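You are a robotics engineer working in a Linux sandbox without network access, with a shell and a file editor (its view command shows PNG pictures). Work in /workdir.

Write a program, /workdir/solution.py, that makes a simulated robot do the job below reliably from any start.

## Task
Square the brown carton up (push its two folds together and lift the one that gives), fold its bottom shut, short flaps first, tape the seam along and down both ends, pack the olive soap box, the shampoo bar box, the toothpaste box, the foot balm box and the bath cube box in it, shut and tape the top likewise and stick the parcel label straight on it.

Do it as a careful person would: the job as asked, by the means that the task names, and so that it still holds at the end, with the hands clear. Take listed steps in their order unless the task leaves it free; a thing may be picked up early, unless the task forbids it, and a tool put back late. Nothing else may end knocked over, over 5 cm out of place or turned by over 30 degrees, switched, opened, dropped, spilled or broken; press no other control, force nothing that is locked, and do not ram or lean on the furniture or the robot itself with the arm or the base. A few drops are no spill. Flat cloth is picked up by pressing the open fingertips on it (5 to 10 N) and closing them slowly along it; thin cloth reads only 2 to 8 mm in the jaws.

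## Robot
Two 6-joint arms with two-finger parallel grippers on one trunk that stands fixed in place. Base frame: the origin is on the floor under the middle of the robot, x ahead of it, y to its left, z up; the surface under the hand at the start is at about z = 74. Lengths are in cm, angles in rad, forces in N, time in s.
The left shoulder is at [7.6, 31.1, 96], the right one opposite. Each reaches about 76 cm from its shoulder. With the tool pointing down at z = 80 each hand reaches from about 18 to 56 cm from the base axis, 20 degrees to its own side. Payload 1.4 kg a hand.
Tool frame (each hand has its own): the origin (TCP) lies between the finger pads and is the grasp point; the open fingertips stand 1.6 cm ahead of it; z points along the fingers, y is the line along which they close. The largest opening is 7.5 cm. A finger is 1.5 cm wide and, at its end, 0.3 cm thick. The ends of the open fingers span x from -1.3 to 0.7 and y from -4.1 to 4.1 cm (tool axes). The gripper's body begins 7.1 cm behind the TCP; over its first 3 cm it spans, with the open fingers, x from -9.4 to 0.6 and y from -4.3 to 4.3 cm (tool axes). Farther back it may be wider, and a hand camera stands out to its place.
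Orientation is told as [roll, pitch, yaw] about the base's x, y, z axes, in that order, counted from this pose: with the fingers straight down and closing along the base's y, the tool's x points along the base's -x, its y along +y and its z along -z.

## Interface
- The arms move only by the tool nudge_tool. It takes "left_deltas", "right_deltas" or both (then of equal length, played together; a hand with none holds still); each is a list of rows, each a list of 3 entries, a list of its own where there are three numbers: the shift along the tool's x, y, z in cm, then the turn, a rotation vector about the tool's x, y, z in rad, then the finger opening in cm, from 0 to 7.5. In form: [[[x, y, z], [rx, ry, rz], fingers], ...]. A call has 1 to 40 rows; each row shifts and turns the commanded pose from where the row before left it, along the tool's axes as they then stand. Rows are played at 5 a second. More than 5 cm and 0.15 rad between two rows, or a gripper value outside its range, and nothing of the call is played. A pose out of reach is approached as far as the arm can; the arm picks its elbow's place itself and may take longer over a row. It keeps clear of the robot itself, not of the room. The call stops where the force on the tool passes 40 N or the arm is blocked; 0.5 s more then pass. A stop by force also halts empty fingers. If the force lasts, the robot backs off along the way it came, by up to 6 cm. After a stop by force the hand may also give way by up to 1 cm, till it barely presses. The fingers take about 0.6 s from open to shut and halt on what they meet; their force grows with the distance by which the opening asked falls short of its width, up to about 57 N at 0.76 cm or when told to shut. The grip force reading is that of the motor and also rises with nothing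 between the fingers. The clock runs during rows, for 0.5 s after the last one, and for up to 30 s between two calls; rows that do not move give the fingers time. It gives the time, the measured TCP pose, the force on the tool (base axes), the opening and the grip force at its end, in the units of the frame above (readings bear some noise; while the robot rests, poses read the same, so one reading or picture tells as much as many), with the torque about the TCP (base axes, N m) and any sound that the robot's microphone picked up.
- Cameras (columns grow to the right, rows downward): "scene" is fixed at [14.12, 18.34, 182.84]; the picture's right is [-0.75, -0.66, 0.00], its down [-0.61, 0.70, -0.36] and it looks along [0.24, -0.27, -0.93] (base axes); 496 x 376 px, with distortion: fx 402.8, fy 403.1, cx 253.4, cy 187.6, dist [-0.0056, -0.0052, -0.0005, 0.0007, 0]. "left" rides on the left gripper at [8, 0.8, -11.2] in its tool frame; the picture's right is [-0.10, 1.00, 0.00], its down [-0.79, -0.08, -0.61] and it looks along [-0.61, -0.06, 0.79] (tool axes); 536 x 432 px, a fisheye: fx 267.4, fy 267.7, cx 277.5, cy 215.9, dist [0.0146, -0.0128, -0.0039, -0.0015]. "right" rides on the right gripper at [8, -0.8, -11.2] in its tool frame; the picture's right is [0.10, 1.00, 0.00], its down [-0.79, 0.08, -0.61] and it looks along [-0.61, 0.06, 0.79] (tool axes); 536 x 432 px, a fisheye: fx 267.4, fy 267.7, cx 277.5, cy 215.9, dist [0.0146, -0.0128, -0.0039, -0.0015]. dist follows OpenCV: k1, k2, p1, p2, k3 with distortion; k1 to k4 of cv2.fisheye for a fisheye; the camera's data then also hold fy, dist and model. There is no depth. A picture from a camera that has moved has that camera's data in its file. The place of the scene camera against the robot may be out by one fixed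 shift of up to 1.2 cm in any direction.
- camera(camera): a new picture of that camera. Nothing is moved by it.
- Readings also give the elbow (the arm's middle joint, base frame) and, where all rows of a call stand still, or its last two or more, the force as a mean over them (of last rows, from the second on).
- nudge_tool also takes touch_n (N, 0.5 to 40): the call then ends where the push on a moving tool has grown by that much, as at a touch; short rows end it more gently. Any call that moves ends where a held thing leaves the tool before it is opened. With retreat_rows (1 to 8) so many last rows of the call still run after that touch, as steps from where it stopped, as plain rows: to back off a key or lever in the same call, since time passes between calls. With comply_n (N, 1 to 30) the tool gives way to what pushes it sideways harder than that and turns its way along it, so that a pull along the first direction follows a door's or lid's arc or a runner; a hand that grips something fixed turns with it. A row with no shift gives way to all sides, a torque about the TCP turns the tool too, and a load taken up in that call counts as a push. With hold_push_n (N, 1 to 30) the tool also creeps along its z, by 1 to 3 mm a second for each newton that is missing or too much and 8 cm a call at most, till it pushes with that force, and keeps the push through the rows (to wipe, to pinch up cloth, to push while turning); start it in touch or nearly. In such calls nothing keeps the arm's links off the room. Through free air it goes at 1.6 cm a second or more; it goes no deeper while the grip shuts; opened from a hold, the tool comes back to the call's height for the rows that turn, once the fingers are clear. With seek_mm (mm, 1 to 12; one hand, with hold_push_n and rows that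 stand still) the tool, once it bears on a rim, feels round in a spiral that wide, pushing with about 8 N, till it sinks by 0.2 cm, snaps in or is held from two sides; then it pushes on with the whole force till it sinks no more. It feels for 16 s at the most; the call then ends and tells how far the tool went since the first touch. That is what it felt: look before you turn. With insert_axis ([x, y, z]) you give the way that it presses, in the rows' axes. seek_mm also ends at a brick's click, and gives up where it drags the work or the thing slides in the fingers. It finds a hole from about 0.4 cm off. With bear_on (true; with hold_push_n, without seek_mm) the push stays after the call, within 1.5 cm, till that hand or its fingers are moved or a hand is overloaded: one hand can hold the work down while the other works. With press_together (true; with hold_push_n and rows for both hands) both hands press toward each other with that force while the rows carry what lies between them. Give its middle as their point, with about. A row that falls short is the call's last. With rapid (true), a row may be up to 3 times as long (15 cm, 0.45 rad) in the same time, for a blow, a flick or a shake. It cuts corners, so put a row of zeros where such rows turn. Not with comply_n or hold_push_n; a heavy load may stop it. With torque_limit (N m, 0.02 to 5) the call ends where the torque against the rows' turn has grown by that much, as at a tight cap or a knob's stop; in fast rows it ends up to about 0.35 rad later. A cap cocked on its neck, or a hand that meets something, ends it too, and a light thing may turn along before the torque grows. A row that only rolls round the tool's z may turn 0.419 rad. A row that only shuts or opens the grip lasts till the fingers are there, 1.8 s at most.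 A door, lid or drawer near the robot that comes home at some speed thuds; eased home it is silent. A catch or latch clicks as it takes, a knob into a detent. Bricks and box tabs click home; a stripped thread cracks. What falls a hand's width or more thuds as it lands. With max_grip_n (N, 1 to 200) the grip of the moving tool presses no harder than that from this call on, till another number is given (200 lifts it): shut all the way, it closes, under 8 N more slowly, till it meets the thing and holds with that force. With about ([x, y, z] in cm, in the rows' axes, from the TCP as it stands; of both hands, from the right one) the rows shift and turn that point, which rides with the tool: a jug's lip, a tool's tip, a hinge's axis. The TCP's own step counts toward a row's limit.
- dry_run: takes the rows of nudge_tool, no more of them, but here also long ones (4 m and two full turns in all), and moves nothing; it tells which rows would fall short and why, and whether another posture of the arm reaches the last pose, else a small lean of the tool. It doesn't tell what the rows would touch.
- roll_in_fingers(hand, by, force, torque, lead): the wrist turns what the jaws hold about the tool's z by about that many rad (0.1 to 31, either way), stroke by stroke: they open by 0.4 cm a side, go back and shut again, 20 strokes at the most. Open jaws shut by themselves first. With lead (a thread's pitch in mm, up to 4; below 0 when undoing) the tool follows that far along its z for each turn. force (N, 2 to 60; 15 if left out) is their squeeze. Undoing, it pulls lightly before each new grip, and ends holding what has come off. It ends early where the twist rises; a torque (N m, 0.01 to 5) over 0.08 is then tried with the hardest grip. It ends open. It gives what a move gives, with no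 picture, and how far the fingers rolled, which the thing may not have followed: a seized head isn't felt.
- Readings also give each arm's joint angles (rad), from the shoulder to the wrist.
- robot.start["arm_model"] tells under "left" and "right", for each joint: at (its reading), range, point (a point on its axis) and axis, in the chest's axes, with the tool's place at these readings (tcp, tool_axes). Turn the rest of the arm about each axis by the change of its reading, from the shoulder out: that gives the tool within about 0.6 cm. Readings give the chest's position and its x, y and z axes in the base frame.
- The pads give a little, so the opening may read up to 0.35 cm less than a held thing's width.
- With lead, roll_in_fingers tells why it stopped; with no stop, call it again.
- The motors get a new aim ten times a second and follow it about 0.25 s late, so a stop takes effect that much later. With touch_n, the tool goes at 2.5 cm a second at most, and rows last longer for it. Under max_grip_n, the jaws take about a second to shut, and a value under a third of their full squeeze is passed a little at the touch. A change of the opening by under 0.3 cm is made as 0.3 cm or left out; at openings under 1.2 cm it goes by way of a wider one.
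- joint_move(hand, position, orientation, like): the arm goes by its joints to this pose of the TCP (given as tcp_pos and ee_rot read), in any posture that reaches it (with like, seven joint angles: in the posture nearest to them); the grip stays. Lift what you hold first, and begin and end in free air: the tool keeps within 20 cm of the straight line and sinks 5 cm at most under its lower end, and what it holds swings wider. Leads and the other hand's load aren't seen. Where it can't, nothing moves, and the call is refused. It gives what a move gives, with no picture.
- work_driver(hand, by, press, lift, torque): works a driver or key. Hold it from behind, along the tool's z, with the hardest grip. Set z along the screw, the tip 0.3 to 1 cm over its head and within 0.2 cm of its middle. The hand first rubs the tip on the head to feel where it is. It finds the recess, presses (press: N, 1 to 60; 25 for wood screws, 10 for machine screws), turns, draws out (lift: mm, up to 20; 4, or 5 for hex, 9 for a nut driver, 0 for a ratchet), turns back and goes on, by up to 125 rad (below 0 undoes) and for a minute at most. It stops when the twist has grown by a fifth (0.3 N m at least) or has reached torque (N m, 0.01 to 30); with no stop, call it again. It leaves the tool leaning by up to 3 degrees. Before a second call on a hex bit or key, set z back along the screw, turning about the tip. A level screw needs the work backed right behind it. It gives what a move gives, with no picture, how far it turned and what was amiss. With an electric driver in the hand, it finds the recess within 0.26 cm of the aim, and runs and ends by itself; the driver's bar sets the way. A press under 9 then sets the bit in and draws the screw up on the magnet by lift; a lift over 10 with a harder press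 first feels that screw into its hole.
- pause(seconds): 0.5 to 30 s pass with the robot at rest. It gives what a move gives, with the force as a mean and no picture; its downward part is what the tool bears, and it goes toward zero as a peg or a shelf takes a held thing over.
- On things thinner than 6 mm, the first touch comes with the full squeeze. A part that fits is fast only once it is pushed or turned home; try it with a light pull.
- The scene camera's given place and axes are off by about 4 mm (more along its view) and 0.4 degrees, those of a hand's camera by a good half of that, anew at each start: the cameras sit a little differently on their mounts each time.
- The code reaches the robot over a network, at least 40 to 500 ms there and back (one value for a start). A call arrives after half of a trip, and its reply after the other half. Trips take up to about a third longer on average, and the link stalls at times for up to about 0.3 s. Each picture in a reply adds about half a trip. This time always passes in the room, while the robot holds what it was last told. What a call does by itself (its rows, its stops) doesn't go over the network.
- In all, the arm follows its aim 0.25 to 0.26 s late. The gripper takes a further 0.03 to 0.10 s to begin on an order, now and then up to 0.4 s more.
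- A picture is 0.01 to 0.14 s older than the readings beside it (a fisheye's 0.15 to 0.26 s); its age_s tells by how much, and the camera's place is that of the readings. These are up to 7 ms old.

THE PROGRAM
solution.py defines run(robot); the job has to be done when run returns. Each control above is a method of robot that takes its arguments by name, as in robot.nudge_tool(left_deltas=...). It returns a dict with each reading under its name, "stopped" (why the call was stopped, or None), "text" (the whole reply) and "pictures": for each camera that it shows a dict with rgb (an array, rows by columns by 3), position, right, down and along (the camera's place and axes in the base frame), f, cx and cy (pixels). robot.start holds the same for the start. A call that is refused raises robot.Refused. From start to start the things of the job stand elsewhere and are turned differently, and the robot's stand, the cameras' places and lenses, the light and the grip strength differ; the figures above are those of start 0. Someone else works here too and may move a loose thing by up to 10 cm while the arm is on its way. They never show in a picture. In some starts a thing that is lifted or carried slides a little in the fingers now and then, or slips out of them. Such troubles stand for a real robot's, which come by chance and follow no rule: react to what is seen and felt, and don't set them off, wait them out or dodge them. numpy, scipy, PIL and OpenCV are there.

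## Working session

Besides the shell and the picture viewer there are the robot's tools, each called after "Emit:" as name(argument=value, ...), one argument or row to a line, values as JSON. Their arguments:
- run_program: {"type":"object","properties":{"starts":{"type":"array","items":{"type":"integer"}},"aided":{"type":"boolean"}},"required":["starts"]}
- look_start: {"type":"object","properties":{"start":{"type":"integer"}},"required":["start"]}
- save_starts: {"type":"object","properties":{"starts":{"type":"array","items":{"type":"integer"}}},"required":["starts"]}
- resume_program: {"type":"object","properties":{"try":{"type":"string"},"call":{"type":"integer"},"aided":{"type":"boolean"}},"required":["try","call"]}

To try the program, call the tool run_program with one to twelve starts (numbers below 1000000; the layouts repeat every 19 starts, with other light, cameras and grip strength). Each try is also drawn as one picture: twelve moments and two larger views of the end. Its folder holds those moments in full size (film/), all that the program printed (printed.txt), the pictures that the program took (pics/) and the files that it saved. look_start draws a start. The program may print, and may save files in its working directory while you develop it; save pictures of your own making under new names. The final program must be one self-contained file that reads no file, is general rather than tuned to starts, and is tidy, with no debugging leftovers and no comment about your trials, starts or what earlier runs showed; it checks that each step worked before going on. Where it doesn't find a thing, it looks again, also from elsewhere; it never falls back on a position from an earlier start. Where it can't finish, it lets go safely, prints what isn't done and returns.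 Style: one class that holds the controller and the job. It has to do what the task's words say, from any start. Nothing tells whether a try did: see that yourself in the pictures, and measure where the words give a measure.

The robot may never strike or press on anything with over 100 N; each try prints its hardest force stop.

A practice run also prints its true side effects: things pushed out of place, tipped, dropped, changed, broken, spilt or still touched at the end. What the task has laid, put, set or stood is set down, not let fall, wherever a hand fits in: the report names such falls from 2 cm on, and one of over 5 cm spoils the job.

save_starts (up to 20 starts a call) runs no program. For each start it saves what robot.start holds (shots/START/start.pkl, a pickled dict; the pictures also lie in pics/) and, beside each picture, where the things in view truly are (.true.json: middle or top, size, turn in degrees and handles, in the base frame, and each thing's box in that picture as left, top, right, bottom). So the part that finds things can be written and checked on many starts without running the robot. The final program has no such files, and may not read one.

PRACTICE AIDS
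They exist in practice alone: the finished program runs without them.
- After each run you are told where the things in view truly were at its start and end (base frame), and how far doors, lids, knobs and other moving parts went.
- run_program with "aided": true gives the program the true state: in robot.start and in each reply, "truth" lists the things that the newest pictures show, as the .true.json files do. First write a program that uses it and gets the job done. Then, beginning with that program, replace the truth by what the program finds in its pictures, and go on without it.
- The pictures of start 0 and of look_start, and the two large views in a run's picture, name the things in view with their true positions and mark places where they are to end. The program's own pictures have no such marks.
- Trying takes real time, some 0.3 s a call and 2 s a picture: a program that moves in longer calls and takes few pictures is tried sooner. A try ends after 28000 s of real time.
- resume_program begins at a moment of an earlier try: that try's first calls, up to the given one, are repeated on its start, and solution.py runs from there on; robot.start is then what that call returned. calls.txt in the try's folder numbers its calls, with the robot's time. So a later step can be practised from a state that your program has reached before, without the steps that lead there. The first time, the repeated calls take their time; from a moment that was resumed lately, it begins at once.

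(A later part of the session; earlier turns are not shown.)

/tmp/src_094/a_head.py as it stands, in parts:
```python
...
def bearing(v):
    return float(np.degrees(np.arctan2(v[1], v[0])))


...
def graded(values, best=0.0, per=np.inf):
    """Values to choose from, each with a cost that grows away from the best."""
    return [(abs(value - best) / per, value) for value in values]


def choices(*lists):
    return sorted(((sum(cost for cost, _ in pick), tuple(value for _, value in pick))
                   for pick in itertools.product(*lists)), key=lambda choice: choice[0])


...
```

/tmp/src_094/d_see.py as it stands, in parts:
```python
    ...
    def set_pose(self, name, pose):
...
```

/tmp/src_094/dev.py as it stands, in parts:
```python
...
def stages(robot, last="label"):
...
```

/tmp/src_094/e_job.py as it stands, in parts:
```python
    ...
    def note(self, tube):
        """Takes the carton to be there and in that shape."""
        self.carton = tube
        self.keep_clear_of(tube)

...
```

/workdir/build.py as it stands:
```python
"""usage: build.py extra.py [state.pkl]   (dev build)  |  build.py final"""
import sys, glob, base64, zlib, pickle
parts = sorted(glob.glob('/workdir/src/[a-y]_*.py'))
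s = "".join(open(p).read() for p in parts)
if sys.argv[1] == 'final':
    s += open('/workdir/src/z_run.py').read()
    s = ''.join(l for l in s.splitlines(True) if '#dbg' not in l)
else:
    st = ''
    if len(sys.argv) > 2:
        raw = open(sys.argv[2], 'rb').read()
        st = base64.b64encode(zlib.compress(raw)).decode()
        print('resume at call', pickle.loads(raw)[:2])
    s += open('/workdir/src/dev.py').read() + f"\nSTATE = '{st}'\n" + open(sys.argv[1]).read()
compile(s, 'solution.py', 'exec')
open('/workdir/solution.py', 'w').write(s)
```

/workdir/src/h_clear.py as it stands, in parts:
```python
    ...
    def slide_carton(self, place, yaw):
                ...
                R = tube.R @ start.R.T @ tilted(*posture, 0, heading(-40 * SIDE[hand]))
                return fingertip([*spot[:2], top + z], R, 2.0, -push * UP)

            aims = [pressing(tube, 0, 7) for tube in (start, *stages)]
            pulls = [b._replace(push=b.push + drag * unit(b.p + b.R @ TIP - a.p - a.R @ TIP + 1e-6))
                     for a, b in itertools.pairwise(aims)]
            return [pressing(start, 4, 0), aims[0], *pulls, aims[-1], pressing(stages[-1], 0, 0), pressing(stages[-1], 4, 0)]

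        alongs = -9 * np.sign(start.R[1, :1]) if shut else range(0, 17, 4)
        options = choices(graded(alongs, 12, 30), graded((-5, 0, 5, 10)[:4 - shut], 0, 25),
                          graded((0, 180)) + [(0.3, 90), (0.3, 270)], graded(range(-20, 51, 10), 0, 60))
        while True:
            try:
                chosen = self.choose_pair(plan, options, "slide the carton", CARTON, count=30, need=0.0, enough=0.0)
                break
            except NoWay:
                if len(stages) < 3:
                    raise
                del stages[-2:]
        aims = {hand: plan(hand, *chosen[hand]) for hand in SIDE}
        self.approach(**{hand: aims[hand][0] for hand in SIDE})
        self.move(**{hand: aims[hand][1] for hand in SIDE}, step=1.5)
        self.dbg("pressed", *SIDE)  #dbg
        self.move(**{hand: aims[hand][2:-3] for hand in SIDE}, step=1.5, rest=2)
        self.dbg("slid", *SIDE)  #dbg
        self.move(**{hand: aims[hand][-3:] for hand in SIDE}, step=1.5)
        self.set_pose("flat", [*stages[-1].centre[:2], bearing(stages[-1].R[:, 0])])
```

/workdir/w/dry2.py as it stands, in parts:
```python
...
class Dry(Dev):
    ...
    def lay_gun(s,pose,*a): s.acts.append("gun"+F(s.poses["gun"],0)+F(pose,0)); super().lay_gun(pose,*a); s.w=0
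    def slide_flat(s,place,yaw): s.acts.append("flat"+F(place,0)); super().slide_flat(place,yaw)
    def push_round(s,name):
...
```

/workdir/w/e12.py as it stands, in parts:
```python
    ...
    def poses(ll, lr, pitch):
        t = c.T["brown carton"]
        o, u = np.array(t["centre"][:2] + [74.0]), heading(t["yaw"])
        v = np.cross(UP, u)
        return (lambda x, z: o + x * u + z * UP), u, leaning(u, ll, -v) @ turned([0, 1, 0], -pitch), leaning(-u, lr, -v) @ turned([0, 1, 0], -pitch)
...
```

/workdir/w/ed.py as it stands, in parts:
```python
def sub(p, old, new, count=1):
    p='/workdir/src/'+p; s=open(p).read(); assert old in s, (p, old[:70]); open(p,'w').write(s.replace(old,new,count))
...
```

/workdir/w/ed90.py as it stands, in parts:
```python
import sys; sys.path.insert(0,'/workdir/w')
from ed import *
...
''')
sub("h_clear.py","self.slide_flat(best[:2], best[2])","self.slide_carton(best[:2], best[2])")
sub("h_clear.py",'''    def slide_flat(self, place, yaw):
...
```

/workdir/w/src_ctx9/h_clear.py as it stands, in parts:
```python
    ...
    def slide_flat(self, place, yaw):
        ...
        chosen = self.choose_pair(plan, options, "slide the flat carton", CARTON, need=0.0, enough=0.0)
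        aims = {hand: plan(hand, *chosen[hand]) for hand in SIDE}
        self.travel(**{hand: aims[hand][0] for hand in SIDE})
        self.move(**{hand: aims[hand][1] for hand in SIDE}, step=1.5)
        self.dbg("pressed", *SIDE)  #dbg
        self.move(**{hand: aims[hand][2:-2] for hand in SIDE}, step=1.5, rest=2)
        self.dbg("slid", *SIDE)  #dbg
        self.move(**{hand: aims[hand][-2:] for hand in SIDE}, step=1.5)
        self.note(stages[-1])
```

```bash
cd /workdir && cat > w/ed91.py <<'EOF'
import sys; sys.path.insert(0,'/workdir/w')
from ed import *
sub("h_clear.py","""        alongs = -9 * np.sign(start.R[1, :1]) if shut else range(0, 17, 4)
        options = choices(graded(alongs, 12, 30), graded((-5, 0, 5, 10)[:4 - shut], 0, 25),
""","""        alongs, asides = ([np.copysign(9, -start.R[1, 0])], (-5, 0, 5)) if shut else (range(0, 17, 4), (-5, 0, 5, 10))
        options = choices(graded(alongs, 12, 30), graded(asides, 0, 25),
""")
sub("h_clear.py","""        self.set_pose("flat", [*stages[-1].centre[:2], bearing(stages[-1].R[:, 0])])
""","""        self.note(stages[-1])
        if not shut:
            self.poses["flat"] = np.array([*stages[-1].centre[:2], bearing(stages[-1].R[:, 0])])
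""")
EOF
python3 w/ed91.py; sed -i 's/def slide_flat(s,place,yaw): s.acts.append("flat"+F(place,0)); super().slide_flat(place,yaw)/def slide_carton(s,place,yaw): s.acts.append("slide"+F([*place,yaw],0)); super().slide_carton(place,yaw)/' w/dry2.py; w/py dry2.py "[15]" all -v | tail -12 | cut -c1-330
```

```text
  R390 (11.0 -6.4 50.0 -5.0 0.9) -> (11.0 0.0 -6.4) f (-5.0 0.0 -0.9)    heard: rip snap
  R391 (12.5 -5.8 40.0) -> (12.5 -0.0 -5.8) f (-0.0 0.0 -0.0)    heard: rip snap
  R392 (14.0 -4.9 30.0) -> (14.0 -0.0 -4.9) f (-0.0 0.0 -0.0)    heard: rip snap
   laid[401] gun (4 -56 -54) at (3.9 -55.5 -54.0)
   choose lay the label [(-9.11, 'right', ((-40, 34, -1, 3), -1, -1, 45))]
   pair slide the carton -1.1 {'left': (np.float64(9.0), 5, 180, 10), 'right': (np.float64(9.0), -5, 180, 20)} ['(0.43 4.73)', '(0.39 5.85)']
       l: e=(0.0 0.0 0.0) f=(-0.0 0.0 -7.0) g=2.0 r: e=(-0.0 -0.0 0.0) f=(0.0 0.0 -7.0) g=2.0 
       l: e=(0.0 -0.0 -0.0) f=(-1.1 -2.8 -7.0) g=2.0 r: e=(0.0 0.0 -0.0) f=(1.1 2.8 -7.0) g=2.0 
   choose lay the label [(-5.21, 'right', ((-40, 34, -1, 3), -1, 1, 0))]
   choose lay the label [(-1.76, 'right', (-1, 1))]
   choose press the label on [(-0.5, 'left', (180, 20)), (-0.25, 'right', (180, 10))]
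15 ok l:sham l:toot l:bath r:foot [r -1.6 foot balm box in move] l:foot r:oliv [r -1.6 olive soap box in move] l:oliv slide(44 -11 -101) [r -0.1 robot in move] [r 0.3 robot in move] [r 0.3 robot in move] [r 0.3 robot in move] gun(4 -56 -54)(4 -56 -54) [r 0.3 robot in move] [r 0.3 robot in move] [r 0.3 robot in move] seelr l:sham
```

```bash
cd /workdir && python3 build.py w/e42.py && cat w/e42.py && python3 -c "import solution"
```

```text
def run(robot):
    stages(robot)
```

Emit:
run_program(
  starts=[311,323,317,322,302,319,327,328,329,330,331,332],
  aided=true,
)

```text
start 311: the program ran to its end; ended at 1403 s after 578 calls; force stops 0; side effects: none; picture: runs/095_start311/film.png
truly, at the start (base frame, cm): brown carton middle [34.0, -2.0, 74.2], turned -90.0 degrees; olive soap box middle [21.1, 14.8, 75.5], turned 146.0 degrees; brown carton inside top [29.5, -2.0, 82.3], turned -90.0 degrees; shampoo bar box middle [34.6, 37.7, 75.5], turned 32.0 degrees; toothpaste box middle [46.9, 18.1, 75.5], turned 171.0 degrees; foot balm box middle [52.9, 4.9, 75.8], turned 54.0 degrees; bath cube box middle [50.2, 37.0, 75.6], turned -20.0 degrees; parcel label middle [56.0, -30.0, 81.5], turned -90.0 degrees; brown carton back wall middle [34.0, -18.0, 75.1], turned to 178.0 degrees (shut 90.0, open 0.0); brown carton left wall middle [34.0, 1.5, 74.8], turned to 2.0 degrees (shut 90.0, open 0.0); brown carton back bottom flap middle [24.9, -18.0, 75.1], turned to 0.0 degrees (shut 90.0, open 0.0); brown carton front bottom flap middle [24.9, -2.0, 74.2], turned to 0.0 degrees (shut 90.0, open 0.0); brown carton left bottom flap middle [25.3, 1.5, 74.8], turned to 0.0 degrees (shut 90.0, open 0.0); brown carton back top flap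 middle [43.1, -18.0, 75.1], turned to 0.0 degrees (shut 90.0, open 0.0); brown carton front top flap middle [43.1, -2.0, 74.2], turned to 0.0 degrees (shut 90.0, open 0.0); brown carton left top flap middle [42.7, 1.5, 74.8], turned to 0.0 degrees (shut 90.0, open 0.0)
truly, at the end (base frame, cm): brown carton middle [44.6, 0.7, 79.2], turned -33.0 degrees; parcel label middle [41.9, -3.4, 84.5], turned -124.0 degrees; blue tape gun middle [36.2, -43.7, 76.9], turned 10.0 degrees
truly, parts that move: brown carton back wall turns from 90 (shut) to 0 (open) degrees: 178 at the start, 47.7 to 178 on the way, 92.4 at the end; brown carton left wall turns from 90 (shut) to 0 (open) degrees: 2 at the start, 2 to 132.3 on the way, 87.6 at the end; brown carton back bottom flap turns from 90 (shut) to 0 (open) degrees: 0 at the start, -6.5 to 90.7 on the way, 90 at the end; brown carton front bottom flap turns from 90 (shut) to 0 (open) degrees: 0 at the start, -8 to 90.8 on the way, 90 at the end; brown carton left bottom flap turns from 90 (shut) to 0 (open) degrees: 0 at the start, -0.2 to 160.9 on the way, 90 at the end; brown carton back top flap turns from 90 (shut) to 0 (open) degrees: 0 at the start, -7.1 to 90.3 on the way, 90.2 at the end; brown carton front top flap turns from 90 (shut) to 0 (open) degrees: 0 at the start, 0 to 90.5 on the way, 90.3 at the end; brown carton left top flap turns from 90 (shut) to 0 (open) degrees: 0 at the start, -1.5 to 161.3 on the way, 98.1 at the end
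trouble room 71 the olive soap box has slipped out of the fingers
done

start 323: the program ran to its end; ended at 1276 s after 533 calls; force stops 0; side effects: none; picture: runs/095_start323/film.png
truly, at the start (base frame, cm): brown carton middle [43.1, -16.4, 74.2], turned -109.0 degrees; olive soap box middle [33.4, 25.3, 75.5], turned 24.0 degrees; brown carton inside top [38.8, -14.9, 82.3], turned -109.0 degrees; shampoo bar box middle [60.9, 8.6, 75.5], turned 154.0 degrees; toothpaste box middle [61.5, 20.3, 75.5], turned -130.0 degrees; foot balm box middle [49.1, 17.6, 75.8], turned 49.0 degrees; bath cube box middle [47.0, 30.0, 75.6], turned -52.0 degrees; parcel label middle [63.9, -34.3, 81.5], turned -98.0 degrees; brown carton left bottom flap middle [35.9, -10.2, 74.8], turned to 0.0 degrees (shut 90.0, open 0.0); brown carton front bottom flap middle [34.4, -13.4, 74.2], turned to 0.0 degrees (shut 90.0, open 0.0); brown carton left wall middle [44.2, -13.0, 74.8], turned to 2.0 degrees (shut 90.0, open 0.0); brown carton back bottom flap middle [29.3, -28.6, 75.1], turned to 0.0 degrees (shut 90.0, open 0.0); brown carton back wall middle [37.9, -31.5, 75.1], turned to 178.0 degrees (shut 90.0, open 0.0); brown carton right bottom flap middle [28.5, -32.0, 74.5], turned to -0.0 degrees (shut 90.0, open 0.0); brown carton left top flap middle [52.5, -15.9, 74.8], turned to 0.0 degrees (shut 90.0, open 0.0); brown carton front top flap middle [51.7, -19.3, 74.2], turned to 0.0 degrees (shut 90.0, open 0.0)
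truly, at the end (base frame, cm): brown carton middle [44.8, -0.4, 79.2], turned -35.0 degrees; parcel label middle [43.0, -4.7, 84.5], turned -125.0 degrees
truly, parts that move: brown carton left bottom flap turns from 90 (shut) to 0 (open) degrees: 0 at the start, -0.3 to 162.3 on the way, 90 at the end; brown carton front bottom flap turns from 90 (shut) to 0 (open) degrees: 0 at the start, -12.4 to 90.8 on the way, 90 at the end; brown carton left wall turns from 90 (shut) to 0 (open) degrees: 2 at the start, 2 to 134 on the way, 89.2 at the end; brown carton back bottom flap turns from 90 (shut) to 0 (open) degrees: 0 at the start, -5.4 to 90.7 on the way, 90 at the end; brown carton back wall turns from 90 (shut) to 0 (open) degrees: 178 at the start, 46 to 178 on the way, 90.8 at the end; brown carton right bottom flap turns from 90 (shut) to 0 (open) degrees: -0 at the start, -0.1 to 160.7 on the way, 89.7 at the end; brown carton left top flap turns from 90 (shut) to 0 (open) degrees: 0 at the start, -0.6 to 160.4 on the way, 97.5 at the end; brown carton front top flap turns from 90 (shut) to 0 (open) degrees: 0 at the start, -0.9 to 90.7 on the way, 90.3 at the end
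done

start 317: the program ran to its end; ended at 1195 s after 414 calls; force stops 0; side effects: none; picture: runs/095_start317/film.png
truly, at the start (base frame, cm): brown carton middle [44.2, -6.5, 74.2], turned -82.0 degrees; olive soap box middle [48.7, 33.0, 75.5], turned -101.0 degrees; brown carton inside top [39.8, -7.1, 82.3], turned -82.0 degrees; shampoo bar box middle [38.2, 35.6, 75.5], turned -175.0 degrees; toothpaste box middle [44.3, 16.3, 75.5], turned 161.0 degrees; foot balm box middle [66.6, -17.0, 75.8], turned 125.0 degrees; bath cube box middle [66.2, 1.9, 75.6], turned -72.0 degrees; parcel label middle [68.5, -32.9, 81.5], turned -111.0 degrees; brown carton right bottom flap middle [38.5, -27.0, 74.5], turned to -0.0 degrees (shut 90.0, open 0.0); brown carton left bottom flap middle [35.1, -4.3, 74.8], turned to 0.0 degrees (shut 90.0, open 0.0); brown carton back bottom flap middle [37.6, -23.6, 75.1], turned to 0.0 degrees (shut 90.0, open 0.0); brown carton left wall middle [43.7, -3.0, 74.8], turned to 2.0 degrees (shut 90.0, open 0.0); brown carton front bottom flap middle [35.2, -7.8, 74.2], turned to 0.0 degrees (shut 90.0, open 0.0); blue tape gun middle [54.1, -52.8, 76.9], turned 7.0 degrees; brown carton back wall middle [46.6, -22.3, 75.1], turned to 178.0 degrees (shut 90.0, open 0.0); brown carton left top flap middle [52.4, -1.7, 74.8], turned to 0.0 degrees (shut 90.0, open 0.0)
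truly, at the end (base frame, cm): brown carton middle [45.7, 5.4, 79.2], turned -44.0 degrees; olive soap box middle [42.1, 2.5, 76.5], turned 139.0 degrees; brown carton inside top [40.1, -0.5, 74.8], turned -44.0 degrees; shampoo bar box middle [48.5, -3.2, 76.6], turned 138.0 degrees; toothpaste box middle [44.0, 21.5, 75.5], turned 158.0 degrees; foot balm box middle [43.0, -8.1, 76.9], turned -134.0 degrees; bath cube box middle [69.3, 3.1, 75.6], turned -64.0 degrees; parcel label middle [68.5, -32.9, 81.5], turned -111.0 degrees
truly, parts that move: brown carton right bottom flap turns from 90 (shut) to 0 (open) degrees: -0 at the start, -0 to 161.2 on the way, 95.1 at the end; brown carton left bottom flap turns from 90 (shut) to 0 (open) degrees: 0 at the start, -0.2 to 161.9 on the way, 94.6 at the end; brown carton back bottom flap turns from 90 (shut) to 0 (open) degrees: 0 at the start, -5.7 to 90.9 on the way, 90.6 at the end; brown carton left wall turns from 90 (shut) to 0 (open) degrees: 2 at the start, 2 to 134.9 on the way, 89.6 at the end; brown carton front bottom flap turns from 90 (shut) to 0 (open) degrees: 0 at the start, -4.6 to 90.8 on the way, 90.6 at the end; brown carton back wall turns from 90 (shut) to 0 (open) degrees: 178 at the start, 45.1 to 178 on the way, 90.4 at the end; brown carton left top flap turns from 90 (shut) to 0 (open) degrees: 0 at the start, -0.5 to 0.6 on the way, -0.5 at the end; brown carton front top flap turns from 90 (shut) to 0 (open) degrees: 0 at the start, 0 to 5.2 on the way, 1.2 at the end
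trouble room 64 the toothpaste box has been moved
trouble room 75 the bath cube box is not in the fingers
trouble room 88 the bath cube box is not in the fingers
trouble room 99 the bath cube box is not in the fingers
trouble p4 378 there is no way to reach the bath cube box
trouble p4 387 there is no way to reach the bath cube box
trouble p4 396 there is no way to reach the bath cube box
trouble p4 405 there is no way to reach the bath cube box
trouble p4 414 there is no way to reach the bath cube box
gave up p4

start 322: the program ran to its end; ended at 1240 s after 551 calls; force stops 0; side effects: none; picture: runs/095_start322/film.png
truly, at the start (base frame, cm): brown carton middle [29.0, -17.0, 74.2], turned -90.0 degrees; olive soap box middle [19.8, 8.0, 75.5], turned 22.0 degrees; brown carton inside top [24.5, -17.0, 82.3], turned -90.0 degrees; shampoo bar box middle [48.9, 11.4, 75.5], turned -55.0 degrees; toothpaste box middle [22.4, 17.0, 75.5], turned 14.0 degrees; foot balm box middle [52.3, -9.2, 75.8], turned -37.0 degrees; bath cube box middle [38.0, 0.4, 75.6], turned 54.0 degrees; parcel label middle [51.0, -45.0, 81.5], turned -90.0 degrees; brown carton back wall middle [29.0, -33.0, 75.1], turned to 178.0 degrees (shut 90.0, open 0.0); brown carton back top flap middle [38.1, -33.0, 75.1], turned to 0.0 degrees (shut 90.0, open 0.0); brown carton front top flap middle [38.1, -17.0, 74.2], turned to 0.0 degrees (shut 90.0, open 0.0); brown carton back bottom flap middle [19.9, -33.0, 75.1], turned to 0.0 degrees (shut 90.0, open 0.0); brown carton left wall middle [29.0, -13.5, 74.8], turned to 2.0 degrees (shut 90.0, open 0.0); brown carton left top flap middle [37.7, -13.5, 74.8], turned to 0.0 degrees (shut 90.0, open 0.0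); brown carton front bottom flap middle [19.9, -17.0, 74.2], turned to 0.0 degrees (shut 90.0, open 0.0); brown carton left bottom flap middle [20.3, -13.5, 74.8], turned to 0.0 degrees (shut 90.0, open 0.0)
truly, at the end (base frame, cm): brown carton middle [45.1, 0.3, 79.2], turned -33.0 degrees; parcel label middle [42.9, -3.2, 84.5], turned -125.0 degrees; blue tape gun middle [32.4, -59.0, 76.9], turned 9.0 degrees
truly, parts that move: brown carton back wall turns from 90 (shut) to 0 (open) degrees: 178 at the start, 47.1 to 178 on the way, 89.4 at the end; brown carton back top flap turns from 90 (shut) to 0 (open) degrees: 0 at the start, -7.1 to 90.3 on the way, 90.2 at the end; brown carton front top flap turns from 90 (shut) to 0 (open) degrees: 0 at the start, -0.1 to 90.9 on the way, 90.3 at the end; brown carton back bottom flap turns from 90 (shut) to 0 (open) degrees: 0 at the start, -5.4 to 90.7 on the way, 90 at the end; brown carton left wall turns from 90 (shut) to 0 (open) degrees: 2 at the start, 2 to 132.9 on the way, 90.6 at the end; brown carton left top flap turns from 90 (shut) to 0 (open) degrees: 0 at the start, -0.6 to 160.6 on the way, 97.5 at the end; brown carton front bottom flap turns from 90 (shut) to 0 (open) degrees: 0 at the start, -3.5 to 90.7 on the way, 90 at the end; brown carton left bottom flap turns from 90 (shut) to 0 (open) degrees: 0 at the start, -0.1 to 161.4 on the way, 90 at the end
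done

start 302: the program ran to its end; ended at 1501 s after 489 calls; force stops 0; side effects: none; picture: runs/095_start302/film.png
truly, at the start (base frame, cm): brown carton middle [44.0, -7.0, 74.2], turned -90.0 degrees; olive soap box middle [37.2, 25.6, 75.5], turned -82.0 degrees; brown carton inside top [39.5, -7.0, 82.3], turned -90.0 degrees; shampoo bar box middle [47.0, 14.9, 75.5], turned 52.0 degrees; toothpaste box middle [51.0, 26.6, 75.5], turned 82.0 degrees; foot balm box middle [61.7, 2.4, 75.8], turned -160.0 degrees; bath cube box middle [64.6, 19.1, 75.6], turned -110.0 degrees; parcel label middle [66.0, -35.0, 81.5], turned -90.0 degrees; blue tape gun middle [46.9, -48.6, 76.9], turned 10.0 degrees; brown carton right bottom flap middle [35.3, -26.5, 74.5], turned to -0.0 degrees (shut 90.0, open 0.0); brown carton right wall middle [44.0, -26.5, 74.5], turned to 2.0 degrees (shut 90.0, open 0.0); brown carton back bottom flap middle [34.9, -23.0, 75.1], turned to 0.0 degrees (shut 90.0, open 0.0); brown carton back wall middle [44.0, -23.0, 75.1], turned to 178.0 degrees (shut 90.0, open 0.0); brown carton back top flap middle [53.1, -23.0, 75.1], turned to 0.0 degrees (shut 90.0, open 0.0); label feeder middle [68.6, -35.0, 77.7], turned -90.0 degrees
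truly, at the end (base frame, cm): brown carton middle [47.8, -3.6, 74.2], turned -105.0 degrees; olive soap box middle [37.2, 25.6, 75.5], turned -82.0 degrees; brown carton inside top [43.5, -2.5, 82.3], turned -105.0 degrees; shampoo bar box middle [48.2, 42.6, 75.5], turned 107.0 degrees; toothpaste box middle [51.0, 26.6, 75.5], turned 82.0 degrees; foot balm box middle [62.5, 18.5, 75.8], turned -108.0 degrees; bath cube box middle [35.7, 37.7, 75.6], turned -163.0 degrees; parcel label middle [66.0, -35.0, 81.5], turned -90.0 degrees
truly, parts that move: brown carton right bottom flap turns from 90 (shut) to 0 (open) degrees: -0 at the start, -0 to -0 on the way, -0 at the end; brown carton right wall turns from 90 (shut) to 0 (open) degrees: 2 at the start, 2 to 2 on the way, 2 at the end; brown carton back bottom flap turns from 90 (shut) to 0 (open) degrees: 0 at the start, 0 to 0 on the way, 0 at the end; brown carton back wall turns from 90 (shut) to 0 (open) degrees: 178 at the start, 178 to 178 on the way, 178 at the end; brown carton back top flap turns from 90 (shut) to 0 (open) degrees: 0 at the start, 0 to 0 on the way, 0 at the end; brown carton left bottom flap turns from 90 (shut) to 0 (open) degrees: 0 at the start, 0 to 0 on the way, 0 at the end; brown carton front bottom flap turns from 90 (shut) to 0 (open) degrees: 0 at the start, 0 to 0 on the way, 0 at the end; brown carton left wall turns from 90 (shut) to 0 (open) degrees: 2 at the start, 2 to 2 on the way, 2 at the end
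trouble room 59 the gun has slipped out of the fingers
trouble room 116 the foot balm box has slipped out of the fingers
trouble open 193 there is no room for the hands at the carton's folds
trouble open 267 there is no room for the hands at the carton's folds
trouble open 341 there is no room for the hands at the carton's folds
trouble open 415 there is no room for the hands at the carton's folds
trouble open 489 there is no room for the hands at the carton's folds
gave up open

start 319: the program ran to its end; ended at 468 s after 177 calls; force stops 0; side effects: none; picture: runs/095_start319/film.png
truly, at the start (base frame, cm): brown carton middle [24.6, -18.1, 74.2], turned -129.0 degrees; olive soap box middle [62.6, -17.4, 75.5], turned -175.0 degrees; brown carton inside top [21.1, -15.3, 82.3], turned -129.0 degrees; shampoo bar box middle [39.0, 9.3, 75.5], turned 115.0 degrees; toothpaste box middle [49.9, 3.3, 75.5], turned -65.0 degrees; foot balm box middle [69.1, -4.3, 75.8], turned -19.0 degrees; bath cube box middle [42.8, -8.5, 75.6], turned 92.0 degrees; parcel label middle [28.3, -47.1, 81.5], turned -149.0 degrees; brown carton front top flap middle [31.7, -23.8, 74.2], turned to 0.0 degrees (shut 90.0, open 0.0); brown carton left top flap middle [33.6, -20.8, 74.8], turned to 0.0 degrees (shut 90.0, open 0.0); brown carton back top flap middle [21.7, -36.2, 75.1], turned to 0.0 degrees (shut 90.0, open 0.0); brown carton left wall middle [26.8, -15.3, 74.8], turned to 2.0 degrees (shut 90.0, open 0.0); label feeder middle [29.7, -49.4, 77.7], turned -149.0 degrees; brown carton back wall middle [14.6, -30.5, 75.1], turned to 178.0 degrees (shut 90.0, open 0.0); brown carton left bottom flap middle [20.0, -9.9, 74.8], turned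 to 0.0 degrees (shut 90.0, open 0.0); brown carton front bottom flap middle [17.5, -12.3, 74.2], turned to 0.0 degrees (shut 90.0, open 0.0)
truly, at the end (base frame, cm): brown carton middle [24.6, -18.1, 74.2], turned -129.0 degrees; olive soap box middle [68.5, 15.8, 75.5], turned 166.0 degrees; brown carton inside top [21.1, -15.3, 82.3], turned -129.0 degrees; shampoo bar box middle [52.0, 23.2, 75.5], turned 140.0 degrees; toothpaste box middle [59.4, 25.5, 75.5], turned -36.0 degrees; foot balm box middle [59.3, 18.3, 75.8], turned -14.0 degrees; bath cube box middle [66.5, 5.5, 75.6], turned -173.0 degrees; parcel label middle [28.3, -47.1, 81.5], turned -149.0 degrees; brown carton right top flap middle [19.2, -38.7, 74.5], turned to -0.0 degrees (shut 90.0, open 0.0); brown carton back top flap middle [21.7, -36.2, 75.1], turned to 0.0 degrees (shut 90.0, open 0.0); brown carton left wall middle [26.8, -15.3, 74.8], turned to 2.0 degrees (shut 90.0, open 0.0); brown carton left top flap middle [33.6, -20.8, 74.8], turned to 0.0 degrees (shut 90.0, open 0.0); brown carton left bottom flap middle [20.0, -9.9, 74.8], turned to 0.0 degrees (shut 90.0, open 0.0); label feeder middle [29.7, -49.4, 77.7], turned -149.0 degrees; brown carton back wall middle [14.6, -30.5, 75.1], turned to 178.0 degrees (shut 90.0, open 0.0); brown carton front top flap middle [31.7, -23.8, 74.2], turned to 0.0 degrees (shut 90.0, open 0.0)
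truly, parts that move: brown carton front top flap turns from 90 (shut) to 0 (open) degrees: 0 at the start, 0 to 0 on the way, 0 at the end; brown carton left top flap turns from 90 (shut) to 0 (open) degrees: 0 at the start, 0 to 0 on the way, 0 at the end; brown carton back top flap turns from 90 (shut) to 0 (open) degrees: 0 at the start, 0 to 0 on the way, 0 at the end; brown carton left wall turns from 90 (shut) to 0 (open) degrees: 2 at the start, 2 to 2 on the way, 2 at the end; brown carton back wall turns from 90 (shut) to 0 (open) degrees: 178 at the start, 178 to 178 on the way, 178 at the end; brown carton left bottom flap turns from 90 (shut) to 0 (open) degrees: 0 at the start, 0 to 0 on the way, 0 at the end; brown carton front bottom flap turns from 90 (shut) to 0 (open) degrees: 0 at the start, 0 to 0 on the way, 0 at the end; brown carton back bottom flap turns from 90 (shut) to 0 (open) degrees: 0 at the start, 0 to 0 on the way, 0 at the end
trouble room 121 a move fell short: right hand out of reach, approached as far as the arm can: row 27 (row 27: the arm would meet the robot's body; short by 0.5 cm and 0.035 rad)
trouble room 135 a move fell short: right hand out of reach, approached as far as the arm can: row 27 (row 27: the arm would meet the robot's body; short by 0.5 cm and 0.035 rad)
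trouble room 149 a move fell short: right hand out of reach, approached as far as the arm can: row 27 (row 27: the arm would meet the robot's body; short by 0.5 cm and 0.035 rad)
trouble room 163 a move fell short: right hand out of reach, approached as far as the arm can: row 27 (row 27: the arm would meet the robot's body; short by 0.5 cm and 0.035 rad)
trouble room 177 a move fell short: right hand out of reach, approached as far as the arm can: row 27 (row 27: the arm would meet the robot's body; short by 0.5 cm and 0.017 rad)
gave up room

start 327: the program ran to its end; ended at 1405 s after 623 calls; force stops 0; side effects: none; picture: runs/095_start327/film.png
truly, at the start (base frame, cm): brown carton middle [34.8, -8.5, 74.2], turned -82.0 degrees; olive soap box middle [30.2, 10.1, 75.5], turned 96.0 degrees; brown carton inside top [30.4, -9.2, 82.3], turned -82.0 degrees; shampoo bar box middle [34.7, 20.8, 75.5], turned -177.0 degrees; toothpaste box middle [57.1, 4.9, 75.5], turned -29.0 degrees; foot balm box middle [36.3, 31.1, 75.8], turned 107.0 degrees; bath cube box middle [63.8, 17.7, 75.6], turned -143.0 degrees; parcel label middle [61.6, -34.8, 81.5], turned -91.0 degrees; brown carton left wall middle [34.3, -5.1, 74.8], turned to 2.0 degrees (shut 90.0, open 0.0); brown carton left bottom flap middle [25.7, -6.3, 74.8], turned to 0.0 degrees (shut 90.0, open 0.0); brown carton front bottom flap middle [25.8, -9.9, 74.2], turned to 0.0 degrees (shut 90.0, open 0.0); brown carton back wall middle [37.2, -24.3, 75.1], turned to 178.0 degrees (shut 90.0, open 0.0); brown carton back bottom flap middle [28.1, -25.7, 75.1], turned to 0.0 degrees (shut 90.0, open 0.0); brown carton left top flap middle [43.0, -3.8, 74.8], turned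 to 0.0 degrees (shut 90.0, open 0.0); brown carton front top flap middle [43.9, -7.2, 74.2], turned to 0.0 degrees (shut 90.0, open 0.0); brown carton back top flap middle [46.2, -23.0, 75.1], turned to 0.0 degrees (shut 90.0, open 0.0)
truly, at the end (base frame, cm): brown carton middle [43.4, 1.3, 79.2], turned -33.0 degrees; parcel label middle [40.5, -2.6, 84.5], turned -123.0 degrees
truly, parts that move: brown carton left wall turns from 90 (shut) to 0 (open) degrees: 2 at the start, 2 to 135 on the way, 89.1 at the end; brown carton left bottom flap turns from 90 (shut) to 0 (open) degrees: 0 at the start, -0.3 to 160.5 on the way, 90 at the end; brown carton front bottom flap turns from 90 (shut) to 0 (open) degrees: 0 at the start, -4.8 to 90.8 on the way, 90.1 at the end; brown carton back wall turns from 90 (shut) to 0 (open) degrees: 178 at the start, 45 to 178 on the way, 90.9 at the end; brown carton back bottom flap turns from 90 (shut) to 0 (open) degrees: 0 at the start, -4.8 to 90.8 on the way, 90 at the end; brown carton left top flap turns from 90 (shut) to 0 (open) degrees: 0 at the start, -0.8 to 160.8 on the way, 97.7 at the end; brown carton front top flap turns from 90 (shut) to 0 (open) degrees: 0 at the start, -0.6 to 90.7 on the way, 90.3 at the end; brown carton back top flap turns from 90 (shut) to 0 (open) degrees: 0 at the start, -5.6 to 90.3 on the way, 90.2 at the end
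trouble tape2 498 the tape does not lie along the seam and down both ends
done

start 328: the program ran to its end; ended at 1491 s after 559 calls; force stops 0; side effects: none; picture: runs/095_start328/film.png
truly, at the start (base frame, cm): brown carton middle [44.0, -12.0, 74.2], turned -90.0 degrees; olive soap box middle [44.8, 6.3, 75.5], turned -65.0 degrees; brown carton inside top [39.5, -12.0, 82.3], turned -90.0 degrees; shampoo bar box middle [37.7, 28.2, 75.5], turned -122.0 degrees; toothpaste box middle [54.5, 16.3, 75.5], turned 179.0 degrees; foot balm box middle [66.4, 9.1, 75.8], turned 12.0 degrees; bath cube box middle [59.9, 25.6, 75.6], turned 12.0 degrees; parcel label middle [72.4, -41.0, 81.5], turned -62.0 degrees; blue tape gun middle [47.9, -46.9, 76.9], turned 16.0 degrees; brown carton right bottom flap middle [35.2, -31.5, 74.5], turned to -0.0 degrees (shut 90.0, open 0.0); brown carton right wall middle [44.0, -31.5, 74.5], turned to 2.0 degrees (shut 90.0, open 0.0); brown carton back bottom flap middle [34.9, -28.0, 75.1], turned to 0.0 degrees (shut 90.0, open 0.0); brown carton back wall middle [44.0, -28.0, 75.1], turned to 178.0 degrees (shut 90.0, open 0.0); brown carton back top flap middle [53.1, -28.0, 75.1], turned to 0.0 degrees (shut 90.0, open 0.0)
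truly, at the end (base frame, cm): brown carton middle [45.5, -0.3, 79.2], turned -33.0 degrees; parcel label middle [42.1, -4.5, 84.5], turned 57.0 degrees
truly, parts that move: brown carton right bottom flap turns from 90 (shut) to 0 (open) degrees: -0 at the start, -0.2 to 161 on the way, 89.7 at the end; brown carton right wall turns from 90 (shut) to 0 (open) degrees: 2 at the start, 2 to 135 on the way, 88.9 at the end; brown carton back bottom flap turns from 90 (shut) to 0 (open) degrees: 0 at the start, -5.6 to 90.8 on the way, 90 at the end; brown carton back wall turns from 90 (shut) to 0 (open) degrees: 178 at the start, 45 to 178 on the way, 91.1 at the end; brown carton back top flap turns from 90 (shut) to 0 (open) degrees: 0 at the start, -6.6 to 90.3 on the way, 90.2 at the end; brown carton left bottom flap turns from 90 (shut) to 0 (open) degrees: 0 at the start, -0.4 to 161.9 on the way, 90 at the end; brown carton left wall turns from 90 (shut) to 0 (open) degrees: 2 at the start, 2 to 135 on the way, 88.9 at the end; brown carton front bottom flap turns from 90 (shut) to 0 (open) degrees: 0 at the start, -4.7 to 90.8 on the way, 90 at the end
done

start 329: the program ran to its end; ended at 306 s after 117 calls; force stops 0; side effects: kit balm is still touched; picture: runs/095_start329/film.png
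truly, at the start (base frame, cm): brown carton middle [47.4, -10.2, 74.2], turned -113.0 degrees; olive soap box middle [32.1, 18.6, 75.5], turned 82.0 degrees; brown carton inside top [43.3, -8.5, 82.3], turned -113.0 degrees; shampoo bar box middle [45.4, 20.6, 75.5], turned -57.0 degrees; toothpaste box middle [60.6, 16.3, 75.5], turned 8.0 degrees; foot balm box middle [68.0, -8.0, 75.8], turned 33.0 degrees; bath cube box middle [45.4, 34.0, 75.6], turned 52.0 degrees; parcel label middle [72.0, -36.4, 81.5], turned -106.0 degrees; blue tape gun middle [44.6, -49.2, 76.9], turned 7.0 degrees; brown carton right wall middle [39.9, -28.2, 74.5], turned to 2.0 degrees (shut 90.0, open 0.0); brown carton right top flap middle [47.9, -31.5, 74.5], turned to -0.0 degrees (shut 90.0, open 0.0); brown carton right bottom flap middle [31.8, -24.8, 74.5], turned to -0.0 degrees (shut 90.0, open 0.0); brown carton back wall middle [41.2, -24.9, 75.1], turned to 178.0 degrees (shut 90.0, open 0.0); brown carton back top flap middle [49.7, -28.5, 75.1], turned to 0.0 degrees (shut 90.0, open 0.0); brown carton back bottom flap middle [32.8, -21.4, 75.1], turned to 0.0 degrees (shut 90.0, open 0.0)
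truly, at the end (base frame, cm): brown carton middle [47.4, -10.2, 74.2], turned -113.0 degrees; olive soap box middle [32.8, 22.4, 75.5], turned 165.0 degrees; brown carton inside top [43.3, -8.5, 82.3], turned -113.0 degrees; shampoo bar box middle [45.4, 22.5, 75.5], turned -11.0 degrees; toothpaste box middle [38.2, 47.5, 75.5], turned 27.0 degrees; foot balm box middle [32.5, 10.2, 82.7], turned -6.0 degrees; bath cube box middle [45.4, 34.0, 75.6], turned 52.0 degrees; parcel label middle [72.0, -36.4, 81.5], turned -106.0 degrees; brown carton left bottom flap middle [40.7, -3.6, 74.8], turned to 0.0 degrees (shut 90.0, open 0.0); brown carton front bottom flap middle [39.0, -6.7, 74.2], turned to 0.0 degrees (shut 90.0, open 0.0); brown carton left wall middle [48.8, -6.9, 74.8], turned to 2.0 degrees (shut 90.0, open 0.0); brown carton back bottom flap middle [32.8, -21.4, 75.1], turned to 0.0 degrees (shut 90.0, open 0.0); brown carton left top flap middle [56.8, -10.3, 74.8], turned to 0.0 degrees (shut 90.0, open 0.0); brown carton front top flap middle [55.8, -13.7, 74.2], turned to 0.0 degrees (shut 90.0, open 0.0); brown carton right bottom flap middle [31.8, -24.8, 74.5], turned to -0.0 degrees (shut 90.0, open 0.0); brown carton back wall middle [41.2, -24.9, 75.1], turned to 178.0 degrees (shut 90.0, open 0.0)
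truly, parts that move: brown carton right wall turns from 90 (shut) to 0 (open) degrees: 2 at the start, 2 to 2 on the way, 2 at the end; brown carton right top flap turns from 90 (shut) to 0 (open) degrees: -0 at the start, -0 to -0 on the way, -0 at the end; brown carton right bottom flap turns from 90 (shut) to 0 (open) degrees: -0 at the start, -0 to -0 on the way, -0 at the end; brown carton back wall turns from 90 (shut) to 0 (open) degrees: 178 at the start, 178 to 178 on the way, 178 at the end; brown carton back top flap turns from 90 (shut) to 0 (open) degrees: 0 at the start, 0 to 0 on the way, 0 at the end; brown carton back bottom flap turns from 90 (shut) to 0 (open) degrees: 0 at the start, 0 to 0 on the way, 0 at the end; brown carton left bottom flap turns from 90 (shut) to 0 (open) degrees: 0 at the start, 0 to 0 on the way, 0 at the end; brown carton front bottom flap turns from 90 (shut) to 0 (open) degrees: 0 at the start, 0 to 0 on the way, 0 at the end
trouble room 97 a move fell short: right hand out of reach, approached as far as the arm can: row 17 (row 17: the arm would meet the robot's body; short by 0.5 cm and 0.017 rad)
trouble room 102 a move fell short: right hand out of reach, approached as far as the arm can: row 27 (row 27: the arm would meet the robot's body; short by 0.4 cm and 0.0 rad)
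trouble room 107 a move fell short: right hand out of reach, approached as far as the arm can: row 27 (row 27: the arm would meet the robot's body; short by 0.3 cm and 0.0 rad)
trouble room 112 a move fell short: right hand out of reach, approached as far as the arm can: row 27 (row 27: the arm would meet the robot's body; short by 0.4 cm and 0.0 rad)
trouble room 117 a move fell short: right hand out of reach, approached as far as the arm can: row 27 (row 27: the arm would meet the robot's body; short by 0.3 cm and 0.0 rad)
gave up room

start 330: the program ran to its end; ended at 1355 s after 547 calls; force stops 0; side effects: none; picture: runs/095_start330/film.png
truly, at the start (base frame, cm): brown carton middle [34.0, -2.0, 74.2], turned -90.0 degrees; olive soap box middle [21.1, 14.8, 75.5], turned 146.0 degrees; brown carton inside top [29.5, -2.0, 82.3], turned -90.0 degrees; shampoo bar box middle [34.6, 37.7, 75.5], turned 32.0 degrees; toothpaste box middle [46.9, 18.1, 75.5], turned 171.0 degrees; foot balm box middle [52.9, 4.9, 75.8], turned 54.0 degrees; bath cube box middle [50.2, 37.0, 75.6], turned -21.0 degrees; parcel label middle [56.0, -30.0, 81.5], turned -90.0 degrees; blue tape gun middle [36.9, -43.6, 76.9], turned 10.0 degrees; brown carton left wall middle [34.0, 1.5, 74.8], turned to 2.0 degrees (shut 90.0, open 0.0); brown carton left top flap middle [42.7, 1.5, 74.8], turned to 0.0 degrees (shut 90.0, open 0.0); brown carton left bottom flap middle [25.3, 1.5, 74.8], turned to 0.0 degrees (shut 90.0, open 0.0); brown carton right bottom flap middle [25.3, -21.5, 74.5], turned to -0.0 degrees (shut 90.0, open 0.0); brown carton right wall middle [34.0, -21.5, 74.5], turned to 2.0 degrees (shut 90.0, open 0.0); brown carton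 front top flap middle [43.1, -2.0, 74.2], turned to 0.0 degrees (shut 90.0, open 0.0); brown carton front bottom flap middle [24.9, -2.0, 74.2], turned to 0.0 degrees (shut 90.0, open 0.0)
truly, at the end (base frame, cm): brown carton middle [44.2, -0.9, 79.2], turned -33.0 degrees; parcel label middle [41.6, -5.1, 84.5], turned -123.0 degrees; blue tape gun middle [36.1, -43.4, 76.9], turned 10.0 degrees
truly, parts that move: brown carton left wall turns from 90 (shut) to 0 (open) degrees: 2 at the start, 2 to 133.7 on the way, 89.7 at the end; brown carton left top flap turns from 90 (shut) to 0 (open) degrees: 0 at the start, -0.8 to 162 on the way, 98.5 at the end; brown carton left bottom flap turns from 90 (shut) to 0 (open) degrees: 0 at the start, -0.5 to 161.8 on the way, 89.9 at the end; brown carton right bottom flap turns from 90 (shut) to 0 (open) degrees: -0 at the start, -0 to 161.2 on the way, 89.7 at the end; brown carton right wall turns from 90 (shut) to 0 (open) degrees: 2 at the start, 2 to 133.7 on the way, 89.7 at the end; brown carton front top flap turns from 90 (shut) to 0 (open) degrees: 0 at the start, 0 to 90.8 on the way, 90.3 at the end; brown carton front bottom flap turns from 90 (shut) to 0 (open) degrees: 0 at the start, -3.9 to 90.8 on the way, 90 at the end; brown carton back wall turns from 90 (shut) to 0 (open) degrees: 178 at the start, 46.3 to 178 on the way, 90.3 at the end
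trouble p1 264 the shampoo bar box has been moved
done

start 331: the program ran to its end; ended at 1400 s after 593 calls; force stops 0; side effects: none; picture: runs/095_start331/film.png
truly, at the start (base frame, cm): brown carton middle [29.3, -10.4, 74.2], turned -76.0 degrees; olive soap box middle [48.3, 12.2, 75.5], turned 81.0 degrees; brown carton inside top [25.0, -11.5, 82.3], turned -76.0 degrees; shampoo bar box middle [36.2, 12.4, 75.5], turned 173.0 degrees; toothpaste box middle [26.3, 24.8, 75.5], turned 5.0 degrees; foot balm box middle [52.6, -15.8, 75.8], turned 30.0 degrees; bath cube box middle [49.3, 26.1, 75.6], turned 54.0 degrees; parcel label middle [64.8, -35.9, 81.5], turned -63.0 degrees; brown carton left top flap middle [37.0, -4.9, 74.8], turned to 0.0 degrees (shut 90.0, open 0.0); brown carton left wall middle [28.5, -7.0, 74.8], turned to 2.0 degrees (shut 90.0, open 0.0); blue tape gun middle [35.3, -45.3, 76.9], turned -2.0 degrees; brown carton front top flap middle [38.2, -8.2, 74.2], turned to 0.0 degrees (shut 90.0, open 0.0); brown carton left bottom flap middle [20.0, -9.1, 74.8], turned to 0.0 degrees (shut 90.0, open 0.0); brown carton back bottom flap middle [24.3, -28.1, 75.1], turned to 0.0 degrees (shut 90.0, open 0.0); brown carton front bottom flap middle [20.5, -12.6, 74.2], turned to 0.0 degrees (shut 90.0, open 0.0); brown carton back wall middle [33.2, -25.9, 75.1], turned to 178.0 degrees (shut 90.0, open 0.0)
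truly, at the end (base frame, cm): brown carton middle [50.3, 10.8, 79.2], turned -25.0 degrees; parcel label middle [47.5, 6.5, 84.5], turned 65.0 degrees
truly, parts that move: brown carton left top flap turns from 90 (shut) to 0 (open) degrees: 0 at the start, -0.6 to 157.6 on the way, 94.8 at the end; brown carton left wall turns from 90 (shut) to 0 (open) degrees: 2 at the start, 2 to 135 on the way, 91.1 at the end; brown carton front top flap turns from 90 (shut) to 0 (open) degrees: 0 at the start, -1.1 to 90.8 on the way, 90.3 at the end; brown carton left bottom flap turns from 90 (shut) to 0 (open) degrees: 0 at the start, -0.2 to 161.1 on the way, 89.9 at the end; brown carton back bottom flap turns from 90 (shut) to 0 (open) degrees: 0 at the start, -4.6 to 90.6 on the way, 90 at the end; brown carton front bottom flap turns from 90 (shut) to 0 (open) degrees: 0 at the start, -4.5 to 90.6 on the way, 90 at the end; brown carton back wall turns from 90 (shut) to 0 (open) degrees: 178 at the start, 45 to 178 on the way, 88.9 at the end; brown carton back top flap turns from 90 (shut) to 0 (open) degrees: 0 at the start, -5.5 to 90.3 on the way, 90.2 at the end
trouble p4 351 the bath cube box is not in the fingers
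done

start 332: the program ran to its end; ended at 1370 s after 546 calls; force stops 0; side effects: none; picture: runs/095_start332/film.png
truly, at the start (base frame, cm): brown carton middle [43.5, -4.0, 74.2], turned -92.0 degrees; olive soap box middle [64.8, 28.6, 75.5], turned 84.0 degrees; brown carton inside top [39.1, -3.8, 82.3], turned -92.0 degrees; shampoo bar box middle [45.2, 16.5, 75.5], turned 61.0 degrees; toothpaste box middle [48.1, 35.6, 75.5], turned -96.0 degrees; foot balm box middle [54.1, 23.3, 75.8], turned -109.0 degrees; bath cube box middle [32.2, 35.6, 75.6], turned 62.0 degrees; parcel label middle [69.4, -31.8, 81.5], turned -66.0 degrees; blue tape gun middle [46.7, -48.6, 76.9], turned 11.0 degrees; brown carton right bottom flap middle [34.1, -23.2, 74.5], turned to -0.0 degrees (shut 90.0, open 0.0); brown carton back bottom flap middle [33.8, -19.7, 75.1], turned to 0.0 degrees (shut 90.0, open 0.0); brown carton back wall middle [42.9, -20.0, 75.1], turned to 178.0 degrees (shut 90.0, open 0.0); brown carton back top flap middle [52.1, -20.3, 75.1], turned to 0.0 degrees (shut 90.0, open 0.0)
truly, at the end (base frame, cm): brown carton middle [43.0, 0.3, 79.2], turned -33.0 degrees; parcel label middle [40.9, -3.7, 84.5], turned -121.0 degrees
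truly, parts that move: brown carton right bottom flap turns from 90 (shut) to 0 (open) degrees: -0 at the start, -0 to 159.2 on the way, 89.8 at the end; brown carton back bottom flap turns from 90 (shut) to 0 (open) degrees: 0 at the start, -6.5 to 90.7 on the way, 90 at the end; brown carton back wall turns from 90 (shut) to 0 (open) degrees: 178 at the start, 47.2 to 178 on the way, 89.1 at the end; brown carton back top flap turns from 90 (shut) to 0 (open) degrees: 0 at the start, -6.7 to 90.3 on the way, 90.2 at the end; brown carton left wall turns from 90 (shut) to 0 (open) degrees: 2 at the start, 2 to 132.8 on the way, 90.9 at the end; brown carton left bottom flap turns from 90 (shut) to 0 (open) degrees: 0 at the start, 0 to 162 on the way, 89.9 at the end; brown carton front bottom flap turns from 90 (shut) to 0 (open) degrees: 0 at the start, -3.6 to 90.6 on the way, 90 at the end; brown carton left top flap turns from 90 (shut) to 0 (open) degrees: 0 at the start, -1.5 to 161.8 on the way, 98.4 at the end
done
```

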